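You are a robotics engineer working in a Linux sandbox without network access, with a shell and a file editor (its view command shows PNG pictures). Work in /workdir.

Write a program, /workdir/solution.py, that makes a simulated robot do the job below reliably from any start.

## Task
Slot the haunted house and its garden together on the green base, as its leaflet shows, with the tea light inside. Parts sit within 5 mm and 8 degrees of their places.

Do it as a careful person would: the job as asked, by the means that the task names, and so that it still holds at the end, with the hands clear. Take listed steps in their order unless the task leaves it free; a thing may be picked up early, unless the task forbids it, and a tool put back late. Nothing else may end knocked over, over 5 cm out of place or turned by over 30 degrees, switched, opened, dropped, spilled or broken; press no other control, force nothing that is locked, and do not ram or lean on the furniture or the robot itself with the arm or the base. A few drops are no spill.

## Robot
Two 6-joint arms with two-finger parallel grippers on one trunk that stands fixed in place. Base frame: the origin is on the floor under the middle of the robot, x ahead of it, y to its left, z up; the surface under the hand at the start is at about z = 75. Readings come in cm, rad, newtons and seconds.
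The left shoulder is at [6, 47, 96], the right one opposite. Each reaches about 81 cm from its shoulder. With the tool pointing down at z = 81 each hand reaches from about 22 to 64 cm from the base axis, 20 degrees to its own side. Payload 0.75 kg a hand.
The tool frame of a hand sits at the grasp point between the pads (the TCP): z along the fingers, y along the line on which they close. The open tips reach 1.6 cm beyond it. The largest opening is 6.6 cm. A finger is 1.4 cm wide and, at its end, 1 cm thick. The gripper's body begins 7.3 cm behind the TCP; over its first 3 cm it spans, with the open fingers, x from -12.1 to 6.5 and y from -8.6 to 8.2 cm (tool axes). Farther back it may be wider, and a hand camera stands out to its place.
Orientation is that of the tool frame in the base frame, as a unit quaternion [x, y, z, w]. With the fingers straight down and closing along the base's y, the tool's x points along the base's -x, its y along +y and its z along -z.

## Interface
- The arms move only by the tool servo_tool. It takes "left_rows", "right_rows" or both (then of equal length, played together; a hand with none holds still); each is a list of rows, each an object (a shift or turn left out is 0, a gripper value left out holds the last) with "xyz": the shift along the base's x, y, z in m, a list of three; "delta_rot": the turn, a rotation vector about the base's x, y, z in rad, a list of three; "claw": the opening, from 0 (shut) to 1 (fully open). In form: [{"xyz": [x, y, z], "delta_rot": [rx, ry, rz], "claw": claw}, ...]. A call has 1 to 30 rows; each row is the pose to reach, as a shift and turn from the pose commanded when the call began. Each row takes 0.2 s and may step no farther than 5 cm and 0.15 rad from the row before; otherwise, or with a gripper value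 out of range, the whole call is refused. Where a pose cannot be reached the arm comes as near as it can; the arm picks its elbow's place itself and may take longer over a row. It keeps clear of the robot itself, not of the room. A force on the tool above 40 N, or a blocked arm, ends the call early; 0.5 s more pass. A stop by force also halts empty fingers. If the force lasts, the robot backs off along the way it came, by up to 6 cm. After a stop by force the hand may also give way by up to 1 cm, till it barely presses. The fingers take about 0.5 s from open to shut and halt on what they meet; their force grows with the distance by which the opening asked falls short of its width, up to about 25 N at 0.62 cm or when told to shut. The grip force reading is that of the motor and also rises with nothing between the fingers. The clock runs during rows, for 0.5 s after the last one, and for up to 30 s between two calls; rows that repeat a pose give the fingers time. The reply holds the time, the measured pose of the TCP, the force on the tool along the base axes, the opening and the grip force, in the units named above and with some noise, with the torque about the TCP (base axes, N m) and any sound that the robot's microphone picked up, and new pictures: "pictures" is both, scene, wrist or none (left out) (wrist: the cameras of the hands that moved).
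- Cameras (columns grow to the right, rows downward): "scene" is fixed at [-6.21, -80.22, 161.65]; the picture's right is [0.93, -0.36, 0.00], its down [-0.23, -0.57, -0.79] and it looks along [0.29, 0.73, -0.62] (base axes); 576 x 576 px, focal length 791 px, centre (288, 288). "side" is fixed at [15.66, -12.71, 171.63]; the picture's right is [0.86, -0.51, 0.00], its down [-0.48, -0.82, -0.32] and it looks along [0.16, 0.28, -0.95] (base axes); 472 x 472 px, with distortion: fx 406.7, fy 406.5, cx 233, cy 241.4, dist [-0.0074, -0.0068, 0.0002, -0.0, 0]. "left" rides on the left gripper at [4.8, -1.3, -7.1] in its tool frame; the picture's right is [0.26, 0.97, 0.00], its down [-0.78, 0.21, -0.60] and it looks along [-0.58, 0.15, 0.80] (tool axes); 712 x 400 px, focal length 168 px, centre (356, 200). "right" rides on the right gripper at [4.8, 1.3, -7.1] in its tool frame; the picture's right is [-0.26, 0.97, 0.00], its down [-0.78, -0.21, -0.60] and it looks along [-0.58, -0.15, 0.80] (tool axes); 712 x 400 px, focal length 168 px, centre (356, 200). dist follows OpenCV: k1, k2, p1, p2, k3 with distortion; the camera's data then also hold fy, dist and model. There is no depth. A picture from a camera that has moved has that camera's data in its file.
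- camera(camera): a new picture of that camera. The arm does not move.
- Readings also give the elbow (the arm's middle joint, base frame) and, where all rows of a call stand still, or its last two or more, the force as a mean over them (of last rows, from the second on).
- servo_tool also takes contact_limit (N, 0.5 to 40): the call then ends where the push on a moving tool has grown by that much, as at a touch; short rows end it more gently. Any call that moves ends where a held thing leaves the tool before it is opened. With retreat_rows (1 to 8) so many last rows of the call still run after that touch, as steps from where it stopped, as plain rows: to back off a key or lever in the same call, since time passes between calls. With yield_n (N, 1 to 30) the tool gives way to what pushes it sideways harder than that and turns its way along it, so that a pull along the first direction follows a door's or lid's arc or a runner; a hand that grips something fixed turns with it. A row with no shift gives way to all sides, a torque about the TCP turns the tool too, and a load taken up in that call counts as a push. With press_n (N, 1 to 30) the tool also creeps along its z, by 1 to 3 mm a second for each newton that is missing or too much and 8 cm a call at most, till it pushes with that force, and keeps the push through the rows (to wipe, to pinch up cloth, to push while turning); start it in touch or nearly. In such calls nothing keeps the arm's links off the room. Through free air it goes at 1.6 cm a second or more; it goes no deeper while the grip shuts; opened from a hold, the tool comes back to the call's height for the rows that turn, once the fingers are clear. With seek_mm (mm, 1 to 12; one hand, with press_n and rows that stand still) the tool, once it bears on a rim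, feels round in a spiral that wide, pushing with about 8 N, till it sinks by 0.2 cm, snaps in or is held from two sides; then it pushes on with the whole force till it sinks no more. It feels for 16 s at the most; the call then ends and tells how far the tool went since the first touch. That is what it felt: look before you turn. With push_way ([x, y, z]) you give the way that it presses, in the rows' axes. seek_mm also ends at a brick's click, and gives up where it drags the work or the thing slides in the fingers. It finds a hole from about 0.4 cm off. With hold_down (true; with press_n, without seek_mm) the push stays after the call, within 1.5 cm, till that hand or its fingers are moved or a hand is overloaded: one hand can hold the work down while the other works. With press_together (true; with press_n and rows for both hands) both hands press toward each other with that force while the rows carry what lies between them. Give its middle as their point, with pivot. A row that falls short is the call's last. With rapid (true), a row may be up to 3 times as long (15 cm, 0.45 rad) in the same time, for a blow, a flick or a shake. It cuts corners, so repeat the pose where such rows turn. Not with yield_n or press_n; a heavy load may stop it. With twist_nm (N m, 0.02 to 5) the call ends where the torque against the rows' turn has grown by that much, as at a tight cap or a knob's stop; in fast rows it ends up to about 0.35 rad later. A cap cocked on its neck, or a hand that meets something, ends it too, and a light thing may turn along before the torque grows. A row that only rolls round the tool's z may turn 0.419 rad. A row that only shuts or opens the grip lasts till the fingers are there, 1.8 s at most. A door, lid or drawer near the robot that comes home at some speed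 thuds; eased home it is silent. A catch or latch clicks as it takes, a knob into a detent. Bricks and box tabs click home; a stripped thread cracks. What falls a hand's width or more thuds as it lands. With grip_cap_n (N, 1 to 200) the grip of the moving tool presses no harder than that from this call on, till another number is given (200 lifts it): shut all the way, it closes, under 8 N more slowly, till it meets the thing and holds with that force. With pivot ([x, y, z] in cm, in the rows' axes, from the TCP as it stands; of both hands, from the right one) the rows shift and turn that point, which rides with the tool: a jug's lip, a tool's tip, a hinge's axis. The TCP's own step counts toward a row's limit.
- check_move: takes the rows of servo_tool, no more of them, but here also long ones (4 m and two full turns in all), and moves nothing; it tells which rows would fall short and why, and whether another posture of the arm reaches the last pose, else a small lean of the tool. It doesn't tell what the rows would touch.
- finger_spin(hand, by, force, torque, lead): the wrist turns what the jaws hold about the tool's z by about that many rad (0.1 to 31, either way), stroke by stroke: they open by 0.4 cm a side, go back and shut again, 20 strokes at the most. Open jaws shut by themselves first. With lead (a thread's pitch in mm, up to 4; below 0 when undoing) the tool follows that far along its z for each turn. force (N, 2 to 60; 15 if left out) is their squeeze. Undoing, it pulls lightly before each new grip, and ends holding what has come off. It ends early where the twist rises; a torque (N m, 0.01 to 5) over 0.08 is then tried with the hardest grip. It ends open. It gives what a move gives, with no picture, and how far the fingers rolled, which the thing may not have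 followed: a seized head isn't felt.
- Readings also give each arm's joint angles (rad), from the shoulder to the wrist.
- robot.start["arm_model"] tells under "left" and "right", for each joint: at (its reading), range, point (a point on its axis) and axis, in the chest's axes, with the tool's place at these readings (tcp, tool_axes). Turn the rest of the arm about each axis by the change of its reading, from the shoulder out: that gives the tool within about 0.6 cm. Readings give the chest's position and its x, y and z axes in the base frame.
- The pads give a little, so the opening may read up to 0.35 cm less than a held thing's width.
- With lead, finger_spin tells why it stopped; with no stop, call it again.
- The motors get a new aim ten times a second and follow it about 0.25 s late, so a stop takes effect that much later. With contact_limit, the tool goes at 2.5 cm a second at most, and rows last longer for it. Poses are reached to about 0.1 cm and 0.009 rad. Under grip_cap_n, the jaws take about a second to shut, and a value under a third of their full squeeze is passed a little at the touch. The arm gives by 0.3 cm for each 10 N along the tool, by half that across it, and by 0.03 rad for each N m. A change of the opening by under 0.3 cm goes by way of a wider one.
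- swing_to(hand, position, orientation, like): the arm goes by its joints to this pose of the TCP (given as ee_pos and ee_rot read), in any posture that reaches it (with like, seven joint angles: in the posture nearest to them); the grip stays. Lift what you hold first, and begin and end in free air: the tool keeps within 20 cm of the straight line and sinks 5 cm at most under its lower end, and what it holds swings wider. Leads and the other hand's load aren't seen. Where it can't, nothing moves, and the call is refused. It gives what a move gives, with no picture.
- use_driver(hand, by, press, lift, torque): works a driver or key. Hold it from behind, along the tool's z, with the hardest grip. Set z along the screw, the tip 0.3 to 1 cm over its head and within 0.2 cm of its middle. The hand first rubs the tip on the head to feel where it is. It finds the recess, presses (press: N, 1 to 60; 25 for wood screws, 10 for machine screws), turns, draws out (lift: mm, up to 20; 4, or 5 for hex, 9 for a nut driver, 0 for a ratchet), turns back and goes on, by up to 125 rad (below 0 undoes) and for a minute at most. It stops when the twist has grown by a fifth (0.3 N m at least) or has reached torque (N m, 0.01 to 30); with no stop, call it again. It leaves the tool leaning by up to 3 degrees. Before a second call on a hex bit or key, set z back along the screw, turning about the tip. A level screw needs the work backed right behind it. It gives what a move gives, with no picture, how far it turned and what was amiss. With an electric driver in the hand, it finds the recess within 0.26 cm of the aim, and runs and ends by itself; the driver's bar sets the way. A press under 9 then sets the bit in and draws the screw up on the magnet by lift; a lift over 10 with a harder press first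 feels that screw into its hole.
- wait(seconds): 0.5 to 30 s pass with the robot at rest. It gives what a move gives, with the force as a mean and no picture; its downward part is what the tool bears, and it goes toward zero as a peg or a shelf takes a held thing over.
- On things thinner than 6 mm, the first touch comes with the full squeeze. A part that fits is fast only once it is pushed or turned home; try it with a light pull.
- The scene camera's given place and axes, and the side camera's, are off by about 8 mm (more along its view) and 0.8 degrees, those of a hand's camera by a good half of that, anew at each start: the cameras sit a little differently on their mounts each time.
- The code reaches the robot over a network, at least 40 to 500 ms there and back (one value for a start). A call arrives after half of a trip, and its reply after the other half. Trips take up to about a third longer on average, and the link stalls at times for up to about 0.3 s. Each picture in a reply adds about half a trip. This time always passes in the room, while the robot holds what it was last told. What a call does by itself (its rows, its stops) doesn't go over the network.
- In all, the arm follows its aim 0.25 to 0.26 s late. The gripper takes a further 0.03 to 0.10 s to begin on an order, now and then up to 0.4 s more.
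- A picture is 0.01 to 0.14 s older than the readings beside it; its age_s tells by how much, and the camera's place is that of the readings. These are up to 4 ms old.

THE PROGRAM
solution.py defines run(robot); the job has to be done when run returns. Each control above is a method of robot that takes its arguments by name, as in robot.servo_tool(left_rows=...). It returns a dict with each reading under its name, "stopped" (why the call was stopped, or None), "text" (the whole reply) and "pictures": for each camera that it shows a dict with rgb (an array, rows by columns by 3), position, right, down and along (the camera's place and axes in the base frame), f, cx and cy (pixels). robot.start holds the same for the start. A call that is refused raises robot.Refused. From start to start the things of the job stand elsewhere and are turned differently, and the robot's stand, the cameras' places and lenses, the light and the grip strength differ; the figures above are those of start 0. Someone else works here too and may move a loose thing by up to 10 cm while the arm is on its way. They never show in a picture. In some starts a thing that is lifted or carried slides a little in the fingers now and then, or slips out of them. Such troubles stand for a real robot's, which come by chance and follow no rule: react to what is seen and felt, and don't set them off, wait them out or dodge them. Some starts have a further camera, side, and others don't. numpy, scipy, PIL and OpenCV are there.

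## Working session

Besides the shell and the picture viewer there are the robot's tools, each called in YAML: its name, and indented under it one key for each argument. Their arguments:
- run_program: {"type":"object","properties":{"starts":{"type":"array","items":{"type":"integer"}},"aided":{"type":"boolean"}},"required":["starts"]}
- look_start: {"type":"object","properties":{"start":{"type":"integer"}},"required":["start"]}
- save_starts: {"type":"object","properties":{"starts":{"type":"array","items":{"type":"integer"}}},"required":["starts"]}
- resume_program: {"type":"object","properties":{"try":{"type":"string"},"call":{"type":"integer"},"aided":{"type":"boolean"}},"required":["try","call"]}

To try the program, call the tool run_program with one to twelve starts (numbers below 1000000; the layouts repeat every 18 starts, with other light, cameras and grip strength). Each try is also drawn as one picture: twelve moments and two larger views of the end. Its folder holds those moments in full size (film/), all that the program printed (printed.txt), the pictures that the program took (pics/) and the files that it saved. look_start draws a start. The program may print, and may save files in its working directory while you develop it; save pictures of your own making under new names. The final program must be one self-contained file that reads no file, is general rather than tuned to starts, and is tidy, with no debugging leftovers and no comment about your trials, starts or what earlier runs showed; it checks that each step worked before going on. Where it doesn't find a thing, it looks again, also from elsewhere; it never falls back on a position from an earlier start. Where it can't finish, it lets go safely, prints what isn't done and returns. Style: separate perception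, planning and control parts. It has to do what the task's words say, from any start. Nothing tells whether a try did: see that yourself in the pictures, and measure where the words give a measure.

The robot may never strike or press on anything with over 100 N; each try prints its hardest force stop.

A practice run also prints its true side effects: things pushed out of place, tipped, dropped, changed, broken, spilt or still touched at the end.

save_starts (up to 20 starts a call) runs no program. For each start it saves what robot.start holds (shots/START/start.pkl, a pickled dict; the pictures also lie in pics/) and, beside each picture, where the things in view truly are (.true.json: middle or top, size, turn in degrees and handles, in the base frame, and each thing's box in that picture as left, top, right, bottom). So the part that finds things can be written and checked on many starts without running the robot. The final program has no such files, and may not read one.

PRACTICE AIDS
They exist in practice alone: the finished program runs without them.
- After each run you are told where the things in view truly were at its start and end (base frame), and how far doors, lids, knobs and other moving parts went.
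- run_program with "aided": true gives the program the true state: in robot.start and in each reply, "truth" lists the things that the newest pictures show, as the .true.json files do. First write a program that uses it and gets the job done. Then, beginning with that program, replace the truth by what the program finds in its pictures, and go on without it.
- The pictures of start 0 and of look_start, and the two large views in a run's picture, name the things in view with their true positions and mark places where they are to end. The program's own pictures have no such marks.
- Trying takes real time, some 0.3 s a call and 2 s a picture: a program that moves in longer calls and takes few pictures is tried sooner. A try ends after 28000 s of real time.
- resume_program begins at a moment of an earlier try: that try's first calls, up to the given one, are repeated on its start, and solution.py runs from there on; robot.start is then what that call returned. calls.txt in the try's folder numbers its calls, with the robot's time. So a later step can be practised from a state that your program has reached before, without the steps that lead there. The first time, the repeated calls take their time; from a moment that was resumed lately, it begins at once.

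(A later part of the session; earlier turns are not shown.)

```bash
cd /workdir; sed -n 331,700p dev/src/m2*.py
```

```text
    table = table[(table[:, 2] > 1.5) & view.holds(view.project(table[:, :3]), 5)]
    point, step, (own_material, own_item) = table[:, :3], table[:, 3:6], table[:, 6:].T
    pixel = view.project(point)
    run = view.project(point + step / 2) - view.project(point - step / 2)
    normal = unit(np.c_[-run[:, 1], run[:, 0]])
    probes = pixel[:, None] + PROBES[:, None] * normal[:, None]
    item, material, rise, _ = (found.reshape(-1, len(PROBES))
                               for found in render(view, camera, items, probes.reshape(-1, 2)))
    material = np.where(material == PAPER, OPEN, material) if name != "leaflet" else material
    colour = shaded(material, rise)
    bias, contrast, blend = blurred_edges(colour, view.blur)
    good = ((item[:, INSIDE] == own_item) & (material[:, INSIDE] == own_material) & (contrast > 22) &
            (material[:, INSIDE] != material[:, INSIDE + 1]) & (material[:, 1:-1] != HIDDEN).all(1))
    pull = np.c_[normal * view.focal, -(normal * (pixel - view.middle)).sum(1)] / point[:, 2:]
    to_thing = inverse(world.frame(name, view)) @ camera
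    pull = pull @ to_thing[:3, :3].T
    rows = np.c_[pull, np.cross(apply(to_thing, point), pull)]
    weight = np.minimum(np.linalg.norm(run, axis=1) / 3, 2) * np.clip(contrast / 80, 0.3, 1)
    known = (blend * (material != OPEN)[:, None]).sum(2) > 0.7
    return Edges(*(column[good] for column in (
        pixel + bias[:, None] * normal, normal, rows, weight, blend @ colour, known)))


TONE_ERROR = np.array([0.36, 0.14, 0.165])


def edge_candidates(view, edges, reach, most=4):
    """The offsets along each normal at which the picture has an edge, and how well each fits."""
    offsets = np.arange(-2 * reach - 5, 2 * reach + 6) / 2
    line = edges.pixel[:, None] + offsets[:, None] * edges.normal[:, None]
    along = (edges.normal[:, ::-1] * [1, -1])[:, None]
    profile = sum(view.sample(line + shift * along) for shift in (-0.8, 0, 0.8)) / 3
    slope = 2 * np.linalg.norm(gaussian_filter1d(profile, 1.2, axis=1, order=1), axis=2)
    before, at, after = slope[:, 3:-5], slope[:, 4:-4], slope[:, 5:-3]
    tones = tone(gaussian_filter1d(profile, 0.8, axis=1), 30)
    misfit = np.stack([tones[:, 1:-7], tones[:, 7:-1]], 2) - tone(edges.colour, 30)[:, None]
    cost = (((misfit / TONE_ERROR) ** 2).sum(3) * edges.known[:, None]).sum(2) / 2
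    step_cost = (((misfit[:, :, 0] - misfit[:, :, 1]) / TONE_ERROR) ** 2).sum(2)
    cost += np.where(edges.known.all(1)[:, None], step_cost / 2, cost + 0.5)
    brightness = (profile[:, 4:-4].mean(2) + 40) / 140
    fit = np.exp(-cost / 2) * np.clip((at / brightness - 5) / 14, 0, 1) * ((at > before) & (at >= after))
    place = offsets[4:-4] + 0.25 * (before - after) / np.minimum(before - 2 * at + after, -1e-6)
    best = np.argsort(-fit, axis=1)[:, :most]
    return np.take_along_axis(place, best, 1), np.take_along_axis(fit, best, 1)


EDGE_NOISE = 0.55
CLUTTER = 0.06
INDEPENDENT_EDGES = 45
MODEL_ERROR = np.diag(spread(0.012, 0.05) ** 2)


def fit_twist(edges, places, fits, prior, start, explore):
    """The twist that lays the edges on most of their candidates, by soft matching.

    `places` count from the twist zero. With `explore`, it sets out from many draws of the prior.
    Returns the twist, its information, how well each edge is matched and the log likelihood.
    """
    rows, weight = edges.rows, edges.weight * min(1.0, INDEPENDENT_EDGES / edges.weight.sum())
    squares = (rows[:, :, None] * rows[:, None]).reshape(len(rows), 36)
    stiffness = np.linalg.inv(prior)
    twists, widths = start[None], [1.0, 0.7, EDGE_NOISE, EDGE_NOISE, EDGE_NOISE]
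    if explore:
        draws = np.random.default_rng(0).standard_normal((explore, 6)) @ np.linalg.cholesky(prior).T
        twists, widths = np.r_[twists, draws], [3.0, 2.2, 1.5] + widths
    for width in widths:
        pull = fits * np.exp(-0.5 * ((places - (twists @ rows.T)[..., None]) / width) ** 2)
        total = pull.sum(2) + CLUTTER
        match = 1 - CLUTTER / total
        likelihood = np.log(total / CLUTTER) @ weight - 0.5 * ((twists @ stiffness) * twists).sum(1)
        if width < 2 and len(twists) > 12:
            best = np.argsort(-likelihood)[:max(12, len(twists) // 2)]
            twists, pull, total, match, likelihood = (
                array[best] for array in (twists, pull, total, match, likelihood))
        information = ((match * weight) @ squares).reshape(-1, 6, 6) / width ** 2
        demand = ((pull * places).sum(2) / total * weight) @ rows / width ** 2
        twists = np.linalg.solve(information + stiffness, demand[..., None])[..., 0]
    best = likelihood.argmax()
    return twists[best], information[best], match[best], likelihood[best]


@dataclass
class Sighting:
    """How many edges of a thing a view should show, and which share of them it does."""

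    amount: float = 0.0
    share: float = 0.0

    def __bool__(self):
        return bool(self.amount >= 6 and self.share >= 0.42 + 1.2 / self.amount)

    @property
    def clear(self):
        return bool(self) and self.share > 0.62


def pooled(sightings):
    amount = sum(sighting.amount for sighting in sightings)
    return Sighting(amount, sum(sighting.amount * sighting.share for sighting in sightings) / (amount + 1e-9))


def track(world, view, name):
    """Fits a thing's edges to a view; where they fit, the world learns from it."""
    rows = world.relative_rows(name, eye(view.side), view)
    prior = rows @ world.cov @ rows.T + 1e-12 * np.eye(6)
    gain = world.cov @ rows.T @ np.linalg.inv(prior)
    twist, trial, sighting = np.zeros(6), world, Sighting()
    for attempt in range(5):
        edges = visible_edges(trial, view, name)
        if edges.weight.sum() < 4:
            return Sighting(edges.weight.sum())
        doubt = np.percentile(np.sqrt(((edges.rows @ prior) * edges.rows).sum(1)), 80)
        reach = int(np.clip(2.5 * doubt / (1 + attempt) + 2, 3, 22))
        places, fits = edge_candidates(view, edges, reach)
        explore = int(min(25 * doubt, 120)) if doubt > 0.8 and attempt < 2 else 0
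        fitted, information, match, _ = fit_twist(
            edges, places + (edges.rows @ twist)[:, None], fits, prior, twist, explore)
        shift, twist = np.abs(edges.rows @ (fitted - twist)).mean(), fitted
        sighting = Sighting(edges.weight.sum(), match @ edges.weight / edges.weight.sum())
        if shift < 0.45:
            break
        trial = world.copy()
        trial.nudge(gain @ twist)
    if sighting:
        world.absorb(rows, twist, information @ np.linalg.inv(np.eye(6) + MODEL_ERROR @ information))
    return sighting


def pinch_frame(world, name):
    """The tool's axes at the finger tips, in the frame of a held part."""
    return inverse(world.local[name]) @ pose(*TIP)


def measure_grip(world, views, name):
    """Finds how a part sits in the fingers, where it may have slid or turned. Returns whether it was seen."""
    pinch, best = pinch_frame(world, name), (0.0, None)
    across = 2.0 if SHAPES[name].round else 0.3
    for turn, slack in ((0, 1), (0, 3), (-20, 3), (20, 3), (-40, 3), (40, 3)):
        trial = world.copy()
        trial.local[name] = world.local[name] @ pinch @ pose(pitch=turn) @ inverse(pinch)
        trial.loosen(name, slack * spread((0.2, 0.01, 0.2), (across, 3, across)), pinch)
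        sightings = [track(trial, view, name) for view in views]
        if any(sightings):
            best = max(best, (pooled(sightings).share - 0.04 * slack, trial), key=lambda entry: entry[0])
            if pooled(sightings).clear:
                break
    if best[1] is not None:
        world.adopt(best[1])
    return best[1] is not None


BOARDS = ("base", "wall rack", "garden rack")
BENCH = np.array([(17.0, -40.0), (72.0, 52.0)])
COLOUR_SPREAD = np.array([0.34, 0.11, 0.12])


def ground(world, spots):
    """The height of the table, or of the board on it, at these places."""
    spots = np.c_[np.atleast_2d(spots)[:, :2], np.zeros(len(np.atleast_2d(spots)))]
    height = np.full(len(spots), TABLE_Z)
    for name in BOARDS:
        if name in world.local:
            local = apply(inverse(world.frame(name)), spots)[:, :2]
            height[(np.abs(local) < SHAPES[name].corners.max(0)[:2]).all(1)] = TABLE_Z + BOARD
    return height


class Evidence:
    """How much better than by chance, or by the known things, a material explains each pixel."""

    def __init__(self, world, view):
        self.view, self.maps = view, {}
        self.camera = world.frame(eye(view.side), view)
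        self.tones = tone(cv2.GaussianBlur(view.rgb, (0, 0), 0.7))
        cells = np.clip((self.tones - [2.4, -1.6, -1.6]) / COLOUR_SPREAD, 0, 31.9).astype(int)
        counts = np.bincount((cells @ [1024, 32, 1]).ravel(), minlength=32 ** 3).reshape(32, 32, 32)
        density = gaussian_filter(counts / counts.sum(), 0.8)[tuple(np.moveaxis(cells, -1, 0))]
        pixels = np.stack(np.meshgrid(*(np.arange(0, size, 2) + 0.5 for size in view.size)), -1)
        _, material, rise, depth = (
            found.reshape(pixels.shape[:2]).repeat(2, 0).repeat(2, 1)
            for found in render(view, self.camera, world.scene(view), pixels.reshape(-1, 2), 1))
        self.depth = cv2.erode(depth.astype(np.float32), np.ones((3, 3)))
        expected, explained = tone(shaded(material, rise)), 0
        for shift in ((0, 0), (3, 0), (-3, 0), (0, 3), (0, -3)):
            known = np.roll(material != OPEN, shift, (0, 1))
            explained = np.maximum(explained, known * self._density(np.roll(expected, shift, (0, 1))))
        self.chance = density + explained + 2e-4 + 0.01 * (material == PAPER)

    def _density(self, expected):
        return np.exp(-0.5 * (((self.tones - expected) / COLOUR_SPREAD) ** 2).sum(-1)) / 15.7

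    def map(self, material, rise):
        if (material, rise) not in self.maps:
            density = self._density(tone(shaded(material, np.array(rise))))
            self.maps[material, rise] = np.log(0.2 + np.minimum(0.8 * density / self.chance, 12))
        return self.maps[material, rise]

    def weigh(self, skin, rest, shifts, floor=-np.inf):
        """The evidence for a surface in this pose at each of these shifts, and its visible area."""
        points, normals = apply(rest, skin[:, :3]), skin[:, 3:6] @ rest[:3, :3].T
        result = np.zeros((2, len(shifts)))
        looks = np.where(normals[:, 2] > -0.8, 3 * skin[:, 6] + np.round(2 * np.maximum(normals[:, 2], 0)), -1)
        for look in np.unique(looks[looks >= 0]).astype(int):
            chosen = looks == look
            rays = (points[chosen] + (shifts - self.camera[:3, 3])[:, None]).astype(np.float32)
            seen = rays @ self.camera[:3, :3].astype(np.float32)
            pixels = self.view.project(seen)
            column, row = np.moveaxis(np.clip(pixels + 0.5, 0, self.view.size - 1).astype(int), -1, 0)
            weight = np.maximum(-(unit(rays) * normals[chosen]).sum(2), 0) * skin[chosen, 7]
            weight *= self.view.holds(pixels) & (seen[..., 2] > 2) & (seen[..., 2] < self.depth[row, column] + 0.8)
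            evidence = np.maximum(self.map(look // 3, look % 3 / 2)[row, column], floor)
            result += (weight * evidence).sum(1), weight.sum(1)
        return result


def contents(world, name):
    """The parts that stand in a board, or that come in it, with their places."""
    if name in world.local:
        return {part: world.local[part] for part in world.things() if world.parent[part] == name}
    return {plate: place for plate, (rack, place) in RACKED.items() if rack == name}


def full_skin(name, riders):
    """The surface of a thing together with that of its contents."""
    skins = [SHAPES[name].skin]
    for part, place in riders.items():
        skin = SHAPES[part].skin[::4]
        skins.append(np.c_[apply(place, skin[:, :3]), skin[:, 3:6] @ place[:3, :3].T, skin[:, 6], 12 * skin[:, 7]])
    return np.concatenate(skins)


def thinned(skin, count):
    return skin[np.random.default_rng(0).permutation(len(skin))[:count]]


def likely_poses(world, evidences, name, skin, bounds, most=5):
    """The poses on the bench, within these bounds, in which a thing best explains the colours."""
    shape, found = SHAPES[name], []
    pitch = np.clip(shape.radius / 12, 0.3, 1.0)
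    spots = np.stack(np.meshgrid(*(np.arange(low, high, pitch) for low, high in bounds.T)), -1).reshape(-1, 2)
    spots = np.c_[spots, np.full(len(spots), TABLE_Z) if name in BOARDS else ground(world, spots)]
    rough = sum(evidence.weigh(thinned(skin, 50), resting(shape, shape.rests[0], yaw), spots[::2], 0)[0]
                for evidence in evidences for yaw in ((0,) if shape.round else (0, 90)))
    near = np.zeros(len(spots), bool)
    for _ in range(4):
        distance = np.linalg.norm(spots - spots[::2][rough.argmax()], axis=1)
        near |= distance < 0.25 * shape.radius + 1.5 * pitch
        rough[distance[::2] < 0.5 * shape.radius + 1] = -1
    skin = thinned(skin, 220)
    for tip in shape.rests:
        for yaw in np.arange(0, 360 if tip or not shape.round else 1, 20 if shape.round else 8):
            rest = resting(shape, tip, yaw)
            total, area = sum(evidence.weigh(skin, rest, spots[near]) for evidence in evidences)
            found += [(total[k], area[k], moved(rest, spots[near][k])) for k in np.argsort(-total)[:8]]
    kept = []
    for total, area, frame in sorted(found, key=lambda entry: -entry[0]):
        if len(kept) < most and total > 0.1 * area > 0 and all(
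                mismatch(shape, frame, other) > 0.4 * shape.radius for other in kept):
            kept.append(frame)
    return kept


def mismatch(shape, first, second):
    """How far two poses of a shape are apart at most, apart from its symmetry."""
    points = shape.corners * [0, 0, 1] if shape.round else shape.corners
    return min(np.linalg.norm(apply(first @ pose(yaw=yaw), points) - apply(second, points), axis=1).max()
               for yaw in ((0,) if shape.kind == "fixture" else (0, 180)))


def lay(world, name, frame, shift=0.3, turn=5.0):
    """Enters a thing as lying at about this pose."""
    shape = SHAPES[name]
    centre = pose(*apply(frame, shape.centre))
    wobble = {"pumpkin": 4.0, "plate": 4.0}.get(shape.kind, 0.08)
    doubt = spread((shift, shift, 0.02 + 0.03 * wobble), (wobble, wobble, turn))
    world.put(name, None, frame, doubt, inverse(frame) @ centre)


def overlaps(world, name):
    """Whether a thing lies where another of its kind does."""
    return any(np.linalg.norm(world.centre(thing) - world.centre(name)) < 2
               for thing in world.things() if thing != name and SHAPES[thing] is SHAPES[name])


def find(world, views, name, around=None, guesses=()):
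    """Searches views for a thing and enters it if it is there.

    It is sought lying on the bench, near `around` or anywhere, and at each (parent, pose) of `guesses`.
    """
    shape, riders, blank = SHAPES[name], contents(world, name), world.copy()
    for thing in (name, *riders):
        blank.forget(thing)
    bounds = BENCH if around is None else np.clip(around[:2] + [[-13], [13]], *BENCH)
    skin, evidences, best = full_skin(name, riders), [Evidence(blank, view) for view in views], (0.0, None)
    lying = [(None, frame) for frame in likely_poses(blank, evidences, name, skin, bounds)]
    for parent, local in [*guesses, *lying]:
        trial = blank.copy()
        if parent is None:
            lay(trial, name, local, np.clip(shape.radius / 16, 0.3, 1.0), 12 if shape.round else 4)
        else:
            trial.put(name, parent, local, spread(0.25, 3))
        for part, place in riders.items():
            trial.put(part, name, place, IN_SLOT)
        sightings = [track(trial, view, name) for view in views]
        amount = pooled(sightings).amount
        matched = sum(sighting.amount * sighting.share for sighting in sightings if sighting)
        for evidence in evidences:
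            evidence.camera = trial.frame(eye(evidence.view.side), evidence.view)
        total, area = sum(evidence.weigh(skin, trial.frame(name), np.zeros((1, 3)))[:, 0] for evidence in evidences)
        if matched > max(0.45 * amount, 4 * shape.radius) and total > 0.3 * area and not overlaps(trial, name):
            best = max(best, (total * matched / amount, trial), key=lambda entry: entry[0])
    if best[1] is not None:
        world.adopt(best[1])
    return best[1] is not None
```

```bash
cd /workdir; cat dev/src/m3*.py
```

```text
# ==================================================================================================
# Planning
# ==================================================================================================

FREE = 2.5
STEEPEST = 52.0
TABLE = box(-50, 150, -150, 150, TABLE_Z - 10, TABLE_Z, HIDDEN)
UNSEEN = (box(0, 150, -150, 150, TABLE_Z, TABLE_Z + 13, HIDDEN), box(58, 150, -150, 150, TABLE_Z, 101, HIDDEN))
NEIGHBOURS = box(-20, 30, -60, -17, -BOARD, 3.0, HIDDEN)
GRIP_AXES = pose(yaw=90, roll=180)
HAND_DOWN = pose(yaw=180, roll=180)


def outline_points(solids, pitch):
    points = np.concatenate([np.r_[solid.corners, solid.edge_point] for solid in solids])
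    return points[np.unique(np.round(points / pitch), axis=0, return_index=True)[1]]


FINGER_POINTS = {sign: np.r_[FINGERS[sign][0].corners, outline_points(FINGERS[sign], 1.0)] for sign in (-1, 1)}
PALM_POINTS = {side: outline_points([*PALM, CAMERA_HOUSING[side]], 1.5) for side in SIDES}
FOREARM_POINTS = outline_points([FOREARM], 3.0)


def other(side):
    return SIDES[1 - SIDES.index(side)]


def reachable(chain, tool):
    """The joints for a tool pose, if they stay off their limits and off a straight elbow or wrist."""
    joints = chain.solve(tool)
    if joints is None or joints[4] < 0.3 or stretch(chain, tool) > 0.98:
        return None
    return joints if (np.abs(joints - chain.limits.mean(1)) < np.ptp(chain.limits, axis=1) / 2 - 0.14).all() else None


def stretch(chain, tool):
    """The share of the arm's length that a tool pose takes."""
    length = np.linalg.norm(chain.elbow - chain.shoulder) + np.linalg.norm(chain.wrist - chain.elbow)
    return np.linalg.norm(apply(tool @ inverse(chain.tool), chain.wrist) - chain.shoulder) / length


class Obstacles:
    """What one arm has to keep clear of: convex blocks, each with a margin, and points on the parts."""

    def __init__(self, world, side, without=None, with_other_arm=True):
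        self.side, self.chain = side, world.chains[side]
        self.blocks = [(np.eye(4), TABLE, 0.0), (np.eye(4), STAND, 0.0)]
        clouds = [np.zeros((1, 3))]
        if "leaflet" in world.local:
            self.blocks.append((inverse(world.frame("garden rack")), NEIGHBOURS, 0.0))
        else:
            self.blocks += [(np.eye(4), solid, 0.0) for solid in UNSEEN]
        for name in world.things():
            shape = SHAPES[name]
            if shape.kind == "fixture":
                self.blocks.append((inverse(world.frame(name)), shape.solids[0], 0.7 * (name == "leaflet")))
            elif name != without and world.parent[name] != side:
                clouds.append(apply(world.frame(name), shape.points))
        self.points = np.concatenate(clouds)
        self.tree = cKDTree(self.points)
        if with_other_arm:
            self.add_arm(world, other(side))

    def add_arm(self, world, side):
        tool = world.frame(side)
        pieces = finger_solids(world.gaps[side]) + [(solid, np.eye(4)) for solid in (*PALM, CAMERA_HOUSING[side])]
        self.blocks += [(inverse(tool @ local), solid, 0.5) for solid, local in pieces]
        self.blocks.append((inverse(world.chains[side].forearm(world.true_joints(side))), FOREARM, 1.5))

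    def _from_blocks(self, points):
        return min(solid.distance(apply(frame, points)).min() - margin for frame, solid, margin in self.blocks)

    def part_clearance(self, name, frame):
        points = apply(frame, SHAPES[name].points[::2])
        return min(self._from_blocks(points), self.tree.query(points, distance_upper_bound=6)[0].min())

    def clearance(self, joints, gap, also=np.zeros((0, 3))):
        """The least distance of hand and forearm from the obstacles and from some further points."""
        tool = self.chain.forward(joints)
        hand = np.concatenate([PALM_POINTS[self.side]] +
                              [FINGER_POINTS[sign] + [0, sign * gap / 2, 0] for sign in (-1, 1)])
        least = self._from_blocks(np.r_[apply(tool, hand), apply(self.chain.forearm(joints), FOREARM_POINTS)])
        points = apply(inverse(tool), np.r_[self.points, also])
        points = points[(np.abs(points - [-3, 0, -10]) < [14, 13, 16]).all(1)]
        if len(points):
            pieces = finger_solids(gap) + [(solid, np.eye(4)) for solid in (*PALM, CAMERA_HOUSING[self.side])]
            least = min(least, *(solid.distance(points - local[:3, 3]).min() for solid, local in pieces))
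        return least


class Traveller:
    """Finds ways through free air for one arm and what it holds."""

    def __init__(self, world, side, gap=None, with_other_arm=True):
        self.chain, self.start = world.chains[side], world.true_joints(side)
        self.gap = max(world.gaps[side], gap or 0)
        self.obstacles = Obstacles(world, side, with_other_arm=with_other_arm)
        self.load = world.held(side)
        self.grip = world.local.get(self.load)

    def clearance(self, joints):
        least = self.obstacles.clearance(joints, self.gap)
        if self.load:
            least = min(least, self.obstacles.part_clearance(self.load, self.chain.forward(joints) @ self.grip))
        return least

    def raised(self, tool, height):
        """The joints for a pose this much higher, drawn towards the shoulder where the reach is short."""
        inward = unit((self.chain.shoulder - tool[:3, 3]) * [1, 1, 0])
        for draw in (0, 0.05, 0.12, 0.25, 0.5, 1.0):
            lifted = moved(tool, height * (UP + draw * inward))
            if stretch(self.chain, lifted) < 0.986:
                return self.chain.solve(lifted)
        return None

    def free_above(self, tool, least=0.0):
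        """The joints for the lowest pose above a tool pose that lies in free air, or else the freest."""
        best = (-np.inf, None)
        for height in np.arange(least, least + 17, 1.0):
            joints = self.raised(tool, height)
            if joints is not None:
                best = max(best, (min(self.clearance(joints), FREE), joints), key=lambda entry: entry[0])
                if best[0] >= FREE:
                    break
        return best[1]

    def _is_clear(self, stations, needed):
        for start, end in zip(stations, stations[1:]):
            count = int(np.abs((end - start) * [60, 60, 45, 25, 25, 12]).max() / 1.5) + 2
            shares = np.random.default_rng(0).permutation(np.linspace(0, 1, count))
            if any(self.clearance(start + share * (end - start)) < needed for share in shares):
                return False
        return True

    def route(self, goal):
        """Stations in joint space that lead to the goal, by way of higher poses or a detour if need be."""
        needed = min(FREE - 0.5, self.clearance(self.start) - 0.3, self.clearance(goal) - 0.3)
        draws = np.random.default_rng(0).standard_normal((16, 6)) * [0.3, 0.2, 0.3, 0.3, 0.3, 0.3]
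        high = [0.5, 0, 0, 0.5, 0.5, 0.5] * (self.start + goal) + [0, -0.3, 1.7, 0, 0, 0]
        detours = [[parking(self.chain)], *([high + draw] for draw in draws if high[4] + draw[4] > 0.3)]
        for between, height in itertools.product([[], *detours], (0, 92, 97, 102, 108, 114)):
            tops = [self.raised(tool, height - tool[2, 3]) if height > (tool := self.chain.forward(end))[2, 3]
                    else end for end in (self.start, goal)]
            if all(top is not None for top in tops):
                stations = [self.start, tops[0], *between, tops[1], goal]
                if self._is_clear(stations, needed):
                    return stations[1:]
        return None


def parking(chain):
    """The joints at which an arm is out of the other's way."""
    return chain.solve(moved(HAND_DOWN, chain.shoulder + [24, -np.sign(chain.shoulder[1]) * 8, 10]))


@dataclass
class Place:
    """A pose for a part, given in a parent, and the height above it at which the part is first guided."""

    parent: str
    local: np.ndarray
    entry: float = 0.0
    final: bool = False

    def frame(self, world):
        return world.frame(self.parent) @ self.local


def final_place(name):
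    parent = SUPPORT.get(name, "base")
    return Place(parent, inverse(STEPS.get(parent, np.eye(4))) @ STEPS[name], ENTRY.get(name, TAB_DEPTH), True)


def opening(name, releasing=False):
    """The gap with which the fingers come to a part, or leave it."""
    shape = SHAPES[name]
    return min(MAX_GAP, shape.width + ((2.4, 1.1) if shape.round else (1.6, 0.8))[releasing])


def grips(name):
    """The ways to hold a part, as the tool's pose in the part's frame and a cost."""
    shape = SHAPES[name]
    reach = pose(*((0.5 if shape.round else 0.0) * UP - TIP))
    limit, askew = (99, (0, -25, 25)) if shape.kind == "pumpkin" else (45, (0,))
    return [(pose(0, y, z, roll=tilt) @ GRIP_AXES @ pose(yaw=twist) @ reach, 0.7 * rank + abs(twist) / 5)
            for rank, (y, z) in enumerate(shape.pinches) for twist in askew
            for tilt in range(-limit, limit + 1, 18 if twist else 9)]


def spins(name):
    """The turns about its own z that leave a part as it is."""
    return [pose(yaw=yaw) for yaw in range(0, 360, 15 if SHAPES[name].round else 180)]


def levelled(name, frame):
    """The pose of a round part, spun so that its y is level."""
    rise = frame[2, :2]
    if SHAPES[name].round and np.linalg.norm(rise) > 0.2:
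        return frame @ pose(yaw=np.degrees(np.arctan2(rise[1], rise[0])))
    return frame


class Handling:
    """Rates the ways in which the arms can take a part from a pose or leave it there."""

    def __init__(self, world, name, frame, taking):
        self.name, self.frame, self.chains = name, levelled(name, frame), world.chains
        self.gap = opening(name, not taking)
        self.obstacles = {side: Obstacles(world, side, name, with_other_arm=False) for side in SIDES}
        self.own = apply(self.frame, SHAPES[name].points)
        self.spins, self.rated = spins(name), {}

    def postures(self, side, grip):
        """The spins at which an arm reaches a grip, each with a cost that leaves out the obstacles."""
        chain, found = self.chains[side], []
        for spin in self.spins:
            tool = self.frame @ spin @ grip
            lean = angle_between(tool[:3, 2], -UP)
            joints = reachable(chain, tool) if lean < STEEPEST and abs(tool[2, 1]) < 0.2 else None
            if joints is not None:
                cost = ((lean / 25) ** 2 + (tool[2, 1] / 0.1) ** 2 + 0.08 * joints[5] ** 2 +
                        (max(stretch(chain, tool) - 0.94, 0) / 0.03) ** 2 + (max(0.7 - joints[4], 0) / 0.3) ** 2)
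                found.append((cost, joints, self.frame @ spin))
        return sorted(found, key=lambda entry: entry[0])

    def best(self, side, grip):
        """The least cost of a grip, and the part's pose with the spin that gives it."""
        key, best = (side, grip.tobytes()), (np.inf, None)
        if key not in self.rated:
            for cost, joints, frame in self.postures(side, grip):
                if cost < best[0]:
                    cost += self._crowding(side, joints, frame @ grip, best[0] - cost)
                    best = min(best, (cost, frame), key=lambda entry: entry[0])
            self.rated[key] = best
        return self.rated[key]

    def _crowding(self, side, joints, tool, bound):
        obstacles, cost = self.obstacles[side], 0.0
        for height in (0, 1.5, 3.5, 6):
            joints = self.chains[side].solve(moved(tool, height * UP)) if height else joints
            if joints is None:
                return np.inf
            around = obstacles.clearance(joints, self.gap)
            if around < -0.1 or obstacles.clearance(joints, self.gap, self.own) < 0.03:
                return np.inf
            cost = max(cost, 5 * max(1.3 - around, 0) ** 2 + 30 * max(0.35 - around, 0))
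            if cost > bound:
                break
        return cost


def best_leg(source, target, choices):
    """The cheapest of the (side, grip, cost) choices that suits both ends, as (cost, side, grip)."""
    bounds = []
    for side, grip, cost in choices:
        ends = [end.postures(side, grip)[:1] for end in (source, target) if end]
        if all(ends):
            bounds.append((cost + sum(end[0][0] for end in ends), side, grip, cost))
    best = (np.inf, None, None)
    for bound, side, grip, cost in sorted(bounds, key=lambda entry: entry[0]):
        if bound < best[0]:
            total = cost + sum(end.best(side, grip)[0] for end in (source, target) if end)
            best = min(best, (total, side, grip), key=lambda entry: entry[0])
    return best


def spare_slots(world, name):
    """Free slots or holes of the base in which a part can stand for a while."""
    shape = SHAPES[name]
    half, lowest = shape.foot
    places = {"plate": [Place("base", pose(x, y, -TAB_DEPTH - lowest), TAB_DEPTH)
                        for x, y, length in sorted(SLOTS["base"], key=lambda slot: -slot[2]) if length >= half],
              "pumpkin": [Place("base", pose(x, y), PEG) for x, y in HOLES["base"]]}.get(shape.kind, [])
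    obstacles = Obstacles(world, SIDES[0], name, with_other_arm=False)
    return [place for place in places
            if obstacles.tree.query(apply(place.frame(world), shape.points))[0].min() > 0.8]


def spare_ground(world, name, most=5):
    """Free, even spots on the boards where a part can lie for a while."""
    shape, found = SHAPES[name], []
    obstacles = Obstacles(world, SIDES[0], name, with_other_arm=False)
    support = 2.0 if shape.round else shape.radius - 1.5
    for board in BOARDS:
        half_x, half_y = SHAPES[board].corners.max(0)[:2] - support - 0.5
        pits = [(x, y + along) for x, y, half in SLOTS[board] for along in np.linspace(-half, half, 7)]
        pits += [*HOLES[board], *([(3, 0), *arc(3, 0, 2)] if board == "base" else [])]
        for spot in itertools.product(np.arange(-half_x, half_x, 1.0), np.arange(-half_y, half_y, 1.0)):
            centre = apply(world.frame(board), [*spot, 1.5])
            room = obstacles.tree.query(centre)[0] - shape.radius
            if room > 1.5 and (not shape.round or np.linalg.norm(np.subtract(pits, spot), axis=1).min() > 1.9):
                far = max(np.linalg.norm(centre - world.chains[side].shoulder) for side in SIDES)
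                found.append((far - 2 * min(room, 5), board, spot, centre))
    kept = []
    for _, board, spot, centre in sorted(found, key=lambda entry: entry[0]):
        if len(kept) < most and all(np.linalg.norm(centre - entry[2]) > 6 for entry in kept):
            kept.append((board, spot, centre))
    rests = [(48, yaw) for yaw in range(0, 360, 90)] if shape.kind == "pumpkin" else [(0, 0)]
    return [Place(board, pose(*spot) @ resting(shape, *rest)) for board, spot, _ in kept for rest in rests]


@dataclass
class Transfer:
    """One arm takes a part from `source` with a grip and leaves it at a place."""

    side: str
    grip: np.ndarray
    source: np.ndarray
    place: Place


RELAY_COST = 7.0
STRANDED = 100.0


def plan_transfer(world, name):
    """The next move of a part: to its final place or, where no grip serves both ends, to a spare one."""
    holder = world.parent[name] if world.parent[name] in SIDES else None
    any_grip = [(side, grip, cost) for side in SIDES for grip, cost in grips(name)]
    first = [(holder, inverse(world.local[name]), 0)] if holder else any_grip
    source = None if holder else Handling(world, name, world.frame(name), True)
    final = final_place(name)
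    goal = Handling(world, name, final.frame(world), False)
    best = (*best_leg(source, goal, first), goal, final)
    for spares, surcharge in ((spare_slots, RELAY_COST), (spare_ground, RELAY_COST + 4)):
        if best[0] > surcharge + 4 and (spares is spare_slots or SHAPES[name].kind != "plate"):
            for place in spares(world, name):
                stop = Handling(world, name, place.frame(world), True)
                cost, side, grip = best_leg(source, stop, first)
                if cost + surcharge < best[0] and (holder or mismatch(SHAPES[name], stop.frame, source.frame) > 1):
                    cost += surcharge + min(best_leg(stop, goal, any_grip)[0], STRANDED)
                    best = min(best, (cost, side, grip, stop, place), key=lambda option: option[0])
    cost, side, grip, target, place = best
    if not np.isfinite(cost):
        return None
    local = inverse(world.frame(place.parent)) @ target.best(side, grip)[1]
    return Transfer(side, grip, source and source.best(side, grip)[1], replace(place, local=local))


def sight_line(side):
    """A frame at a hand's camera whose z points at the part of the picture that the fingers leave free."""
    return pose(*CAMERA_MOUNT[side][:3, 3], pitch=-12)


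def viewpoints(world, side, target, obstacles, elevations=(25, 42, 60), distances=(17, 22, 29)):
    """For each direction, the nearest reachable and free pose from which a camera looks at a point."""
    for elevation, azimuth in itertools.product(elevations, range(0, 360, 30)):
        for distance, spin in itertools.product(distances, (180, 0, 90, -90)):
            sight = pose(*target, yaw=azimuth, pitch=-90 - elevation) @ pose(z=-distance, yaw=spin)
            tool = sight @ inverse(sight_line(side))
            joints = reachable(world.chains[side], tool)
            if (joints is not None and abs(joints[3]) < 1.4 and stretch(world.chains[side], tool) < 0.96 and
                    obstacles.clearance(joints, MAX_GAP) > FREE + 0.7):
                yield joints
                break


def blur_left(world, side, joints, name):
    """How uncertain a part's corners would still be after a look from these joints."""
    twin = world.supposing(side, joints)
    twin.gaps[side] = MAX_GAP
    edges = visible_edges(twin, View(twin, side), name)
    weight = edges.weight * np.where(edges.known.all(1), 1, 0.5)
    weight *= min(1.0, INDEPENDENT_EDGES / (weight.sum() + 1e-9))
    shape = SHAPES[name]
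    carry = adjoint(pose(*shape.centre))
    prior = carry @ np.diag(spread((0.3 if shape.round else 0.1, 0.3, 0.3), 4) ** 2) @ carry.T
    after = np.linalg.inv(np.linalg.inv(prior) + (edges.rows.T * weight) @ edges.rows / EDGE_NOISE ** 2)
    corners = shape.corners * [0, 0, 1] if shape.round else shape.corners
    pull = np.concatenate([np.broadcast_to(np.eye(3), (len(corners), 3, 3)), -skew(corners)], axis=2)
    return np.sqrt(np.einsum("nij,jk,nik->", pull, after, pull) / len(corners))


def best_viewpoints(world, side, name, obstacles):
    """Joints from which an arm can look at a part, the most telling first."""
    target, now = world.centre(name), world.true_joints(side)
    found = list(viewpoints(world, side, target, obstacles))
    if world.gaps[side] > MAX_GAP - 0.5 and obstacles.clearance(now, MAX_GAP) > FREE:
        found.append(now)
    return sorted(found, key=lambda joints: blur_left(world, side, joints, name) + 0.008 * np.abs(joints - now).max())


def search_viewpoint(world, side, spot, taken):
    """Joints from which an arm looks closely down at a spot, away from the camera places already taken."""
    chain, now = world.chains[side], world.true_joints(side)

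    def cost(joints):
        camera = apply(chain.forward(joints), CAMERA_MOUNT[side][:3, 3])
        apart = min([np.linalg.norm(camera - place) for place in taken] + [14])
        return np.abs(joints - now).max() - apart / 3 + np.linalg.norm(camera - spot) / 3

    obstacles = Obstacles(world, side, with_other_arm=False)
    return min(viewpoints(world, side, spot, obstacles, (45, 60, 75), (15, 19, 26)), key=cost, default=None)
```

```bash
cd /workdir; cat dev/src/m4*.py
```

```text
# ==================================================================================================
# Control
# ==================================================================================================

DEAD_BAND = np.array([5.0, 11.0, 6.5, 3.0, 2.7, 6.0]) / 1000
SCATTER = np.array([2.2, 2.5, 3.0, 2.2, 2.6, 3.2]) / 1000
ENCODER_STEP = 0.00153
ROW_SHIFT, ROW_TURN, ROWS_PER_CALL = 3.5, 0.125, 21


class Setback(Exception):
    """A step did not work out, and the part has to be looked at afresh."""


class Arms:
    """Moves the arms through joint angles, and takes up the play of each joint as it reverses.

    `aim` holds the readings at which an arm would rest if nothing touched it, and `play` how far each
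    joint's command stands off that.
    """

    def __init__(self, robot, world):
        self.robot, self.world, self.reply = robot, world, robot.start
        self.aim = dict(world.joints)
        self.play = {side: np.zeros(6) for side in SIDES}

    def _call(self, **arguments):
        try:
            self.reply = self.robot.servo_tool(**arguments)
        except self.robot.Refused as refusal:
            raise Setback(f"a move was refused ({refusal})") from refusal
        self.world.read(self.reply)
        return self.reply

    def pictures(self, sides):
        """Views of the hands' cameras, with the arms at rest."""
        reply = self._call(pictures="wrist", **{side + "_rows": [{"xyz": [0, 0, 0]}] for side in sides})
        self.world.age()
        return [View(self.world, side, reply["pictures"][side]) for side in sides]

    def grip(self, side, gap):
        self._call(**{side + "_rows": [{"xyz": [0, 0, 0], "claw": gap / MAX_GAP}] * 2})

    def _send(self, side, commands, gap=None, **options):
        """Plays commanded joints, from the present ones on. Returns whether nothing stopped the arm."""
        chain, tools = self.world.chains[side], []
        for last, command in zip(commands, commands[1:]):
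            step = to_twist(inverse(chain.forward(last)) @ chain.forward(command))
            count = int(max(np.linalg.norm(step[:3]) / 4.2, np.linalg.norm(step[3:]) / 0.14)) + 1
            tools += [chain.forward(joints) for joints in np.linspace(last, command, count + 1)[1:]]
        origin = chain.forward(commands[0])
        for first in range(0, len(tools), ROWS_PER_CALL):
            batch = tools[first:first + ROWS_PER_CALL]
            rows = [{"xyz": list((tool - origin)[:3, 3] / 100),
                     "delta_rot": list(to_twist(tool @ inverse(origin))[3:])} for tool in batch]
            if gap is not None:
                rows[0]["claw"] = gap / MAX_GAP
            if self._call(**{side + "_rows": rows}, **options)["stopped"]:
                return False
            origin = batch[-1]
        return True

    def follow(self, side, path, gap=None, pressing=False, **options):
        """Takes an arm through true joints, one for each row. Returns whether nothing stopped it.

        When pressing, the arm is taken to stand off its aim by contact rather than by friction.
        """
        before, play = self.world.joints[side], self.play[side]
        aim = self.aim[side] if pressing else before
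        commands = [aim + play]
        for joints in path - self.world.error(side):
            moving = np.abs(joints - aim) > 0.45 * ENCODER_STEP
            play = np.where(moving, np.sign(joints - aim) * DEAD_BAND, play)
            aim = np.where(moving, joints, aim)
            commands.append(aim + play)
        done = self._send(side, commands, gap, **options)
        after = self.world.joints[side]
        if not pressing:
            stuck = np.abs(after - before) < 1.5 * ENCODER_STEP
            play = np.where(stuck, np.clip(commands[-1] - after, -DEAD_BAND, DEAD_BAND), play)
        self.aim[side] = aim if pressing and done else after
        self.play[side] = play if done else np.zeros(6)
        return done

    def relax(self, side):
        """Takes the push off an arm, so that nothing springs when the fingers open."""
        self._send(side, [self.aim[side] + self.play[side], self.world.joints[side]])
        self.aim[side], self.play[side] = self.world.joints[side], np.zeros(6)

    def travel(self, side, stations, gap=None):
        """Goes through stations in joint space at an even pace, and ends gently."""
        chain, last, path = self.world.chains[side], self.world.true_joints(side), []
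        for station in stations:
            tools = [chain.forward(joints) for joints in np.linspace(last, station, 25)]
            steps = np.array([to_twist(inverse(first) @ second) for first, second in zip(tools, tools[1:])])
            rows = 24 * (np.linalg.norm(steps.reshape(-1, 2, 3), axis=2) / [ROW_SHIFT, ROW_TURN]).max()
            if rows > 0.02:
                path += list(np.linspace(last, station, int(rows) + 2)[1:])
            last = station
        path = path or [last]
        if len(path) > 2:
            path.insert(-1, 0.3 * path[-2] + 0.7 * path[-1])
        return self.follow(side, path, gap) and np.linalg.norm(self.miss(side, chain.forward(last))[:3]) < 3

    def line(self, side, tool, pace=1.0, pressing=False, **options):
        """Moves the tool straight to a pose, by `pace` cm a row."""
        chain = self.world.chains[side]
        start = chain.forward(self.aim[side] + self.world.error(side)) if pressing else self.world.frame(side)
        step = to_twist(inverse(start) @ tool)
        count = int(max(np.linalg.norm(step[:3]) / pace, np.linalg.norm(step[3:]) / 0.06)) + 1
        path = [chain.solve(start @ from_twist(step * share)) for share in np.linspace(0, 1, count + 1)[1:]]
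        return all(joints is not None for joints in path) and self.follow(side, path, None, pressing, **options)

    def miss(self, side, tool, about=np.eye(4)):
        """The twist that is left to a tool pose, in a frame that rides with the tool."""
        return to_twist(inverse(self.world.frame(side) @ about) @ tool @ about)

    def _correction(self, side, miss, about, tolerance):
        """The turns that best remove a miss, given that each joint that moves adds some scatter."""
        world = self.world
        effect = adjoint(inverse(world.frame(side) @ about)) @ world.chains[side].twists(world.true_joints(side))
        effect, miss, options = effect / tolerance[:, None], miss / tolerance, []
        for chosen in itertools.product((0, 1), repeat=6):
            used = effect * chosen
            turns = np.linalg.solve(used.T @ used + np.eye(6) / 0.15 ** 2, used.T @ miss)
            scatter = SCATTER * np.where(turns * self.play[side] < 0, 1.4, 1)
            options.append((((used @ turns - miss) ** 2).sum() + ((used * scatter) ** 2).sum(), turns))
        return min(options, key=lambda option: option[0])[1]

    def settle(self, side, tool, about, tolerance, tries=4):
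        """Corrects by the joint readings. Returns the miss that is left, in units of the tolerance."""
        for attempt in range(tries + 1):
            miss = self.miss(side, tool, about)
            left = np.abs(miss / tolerance).max()
            if left < 1 or attempt == tries:
                return left
            if np.linalg.norm(miss[:3]) > 0.8 or np.linalg.norm(miss[3:]) > 0.1:
                self.line(side, tool, 0.7)
            else:
                turns = self._correction(side, miss, about, tolerance)
                if not turns.any():
                    return left
                self.follow(side, [self.world.true_joints(side) + turns])
```

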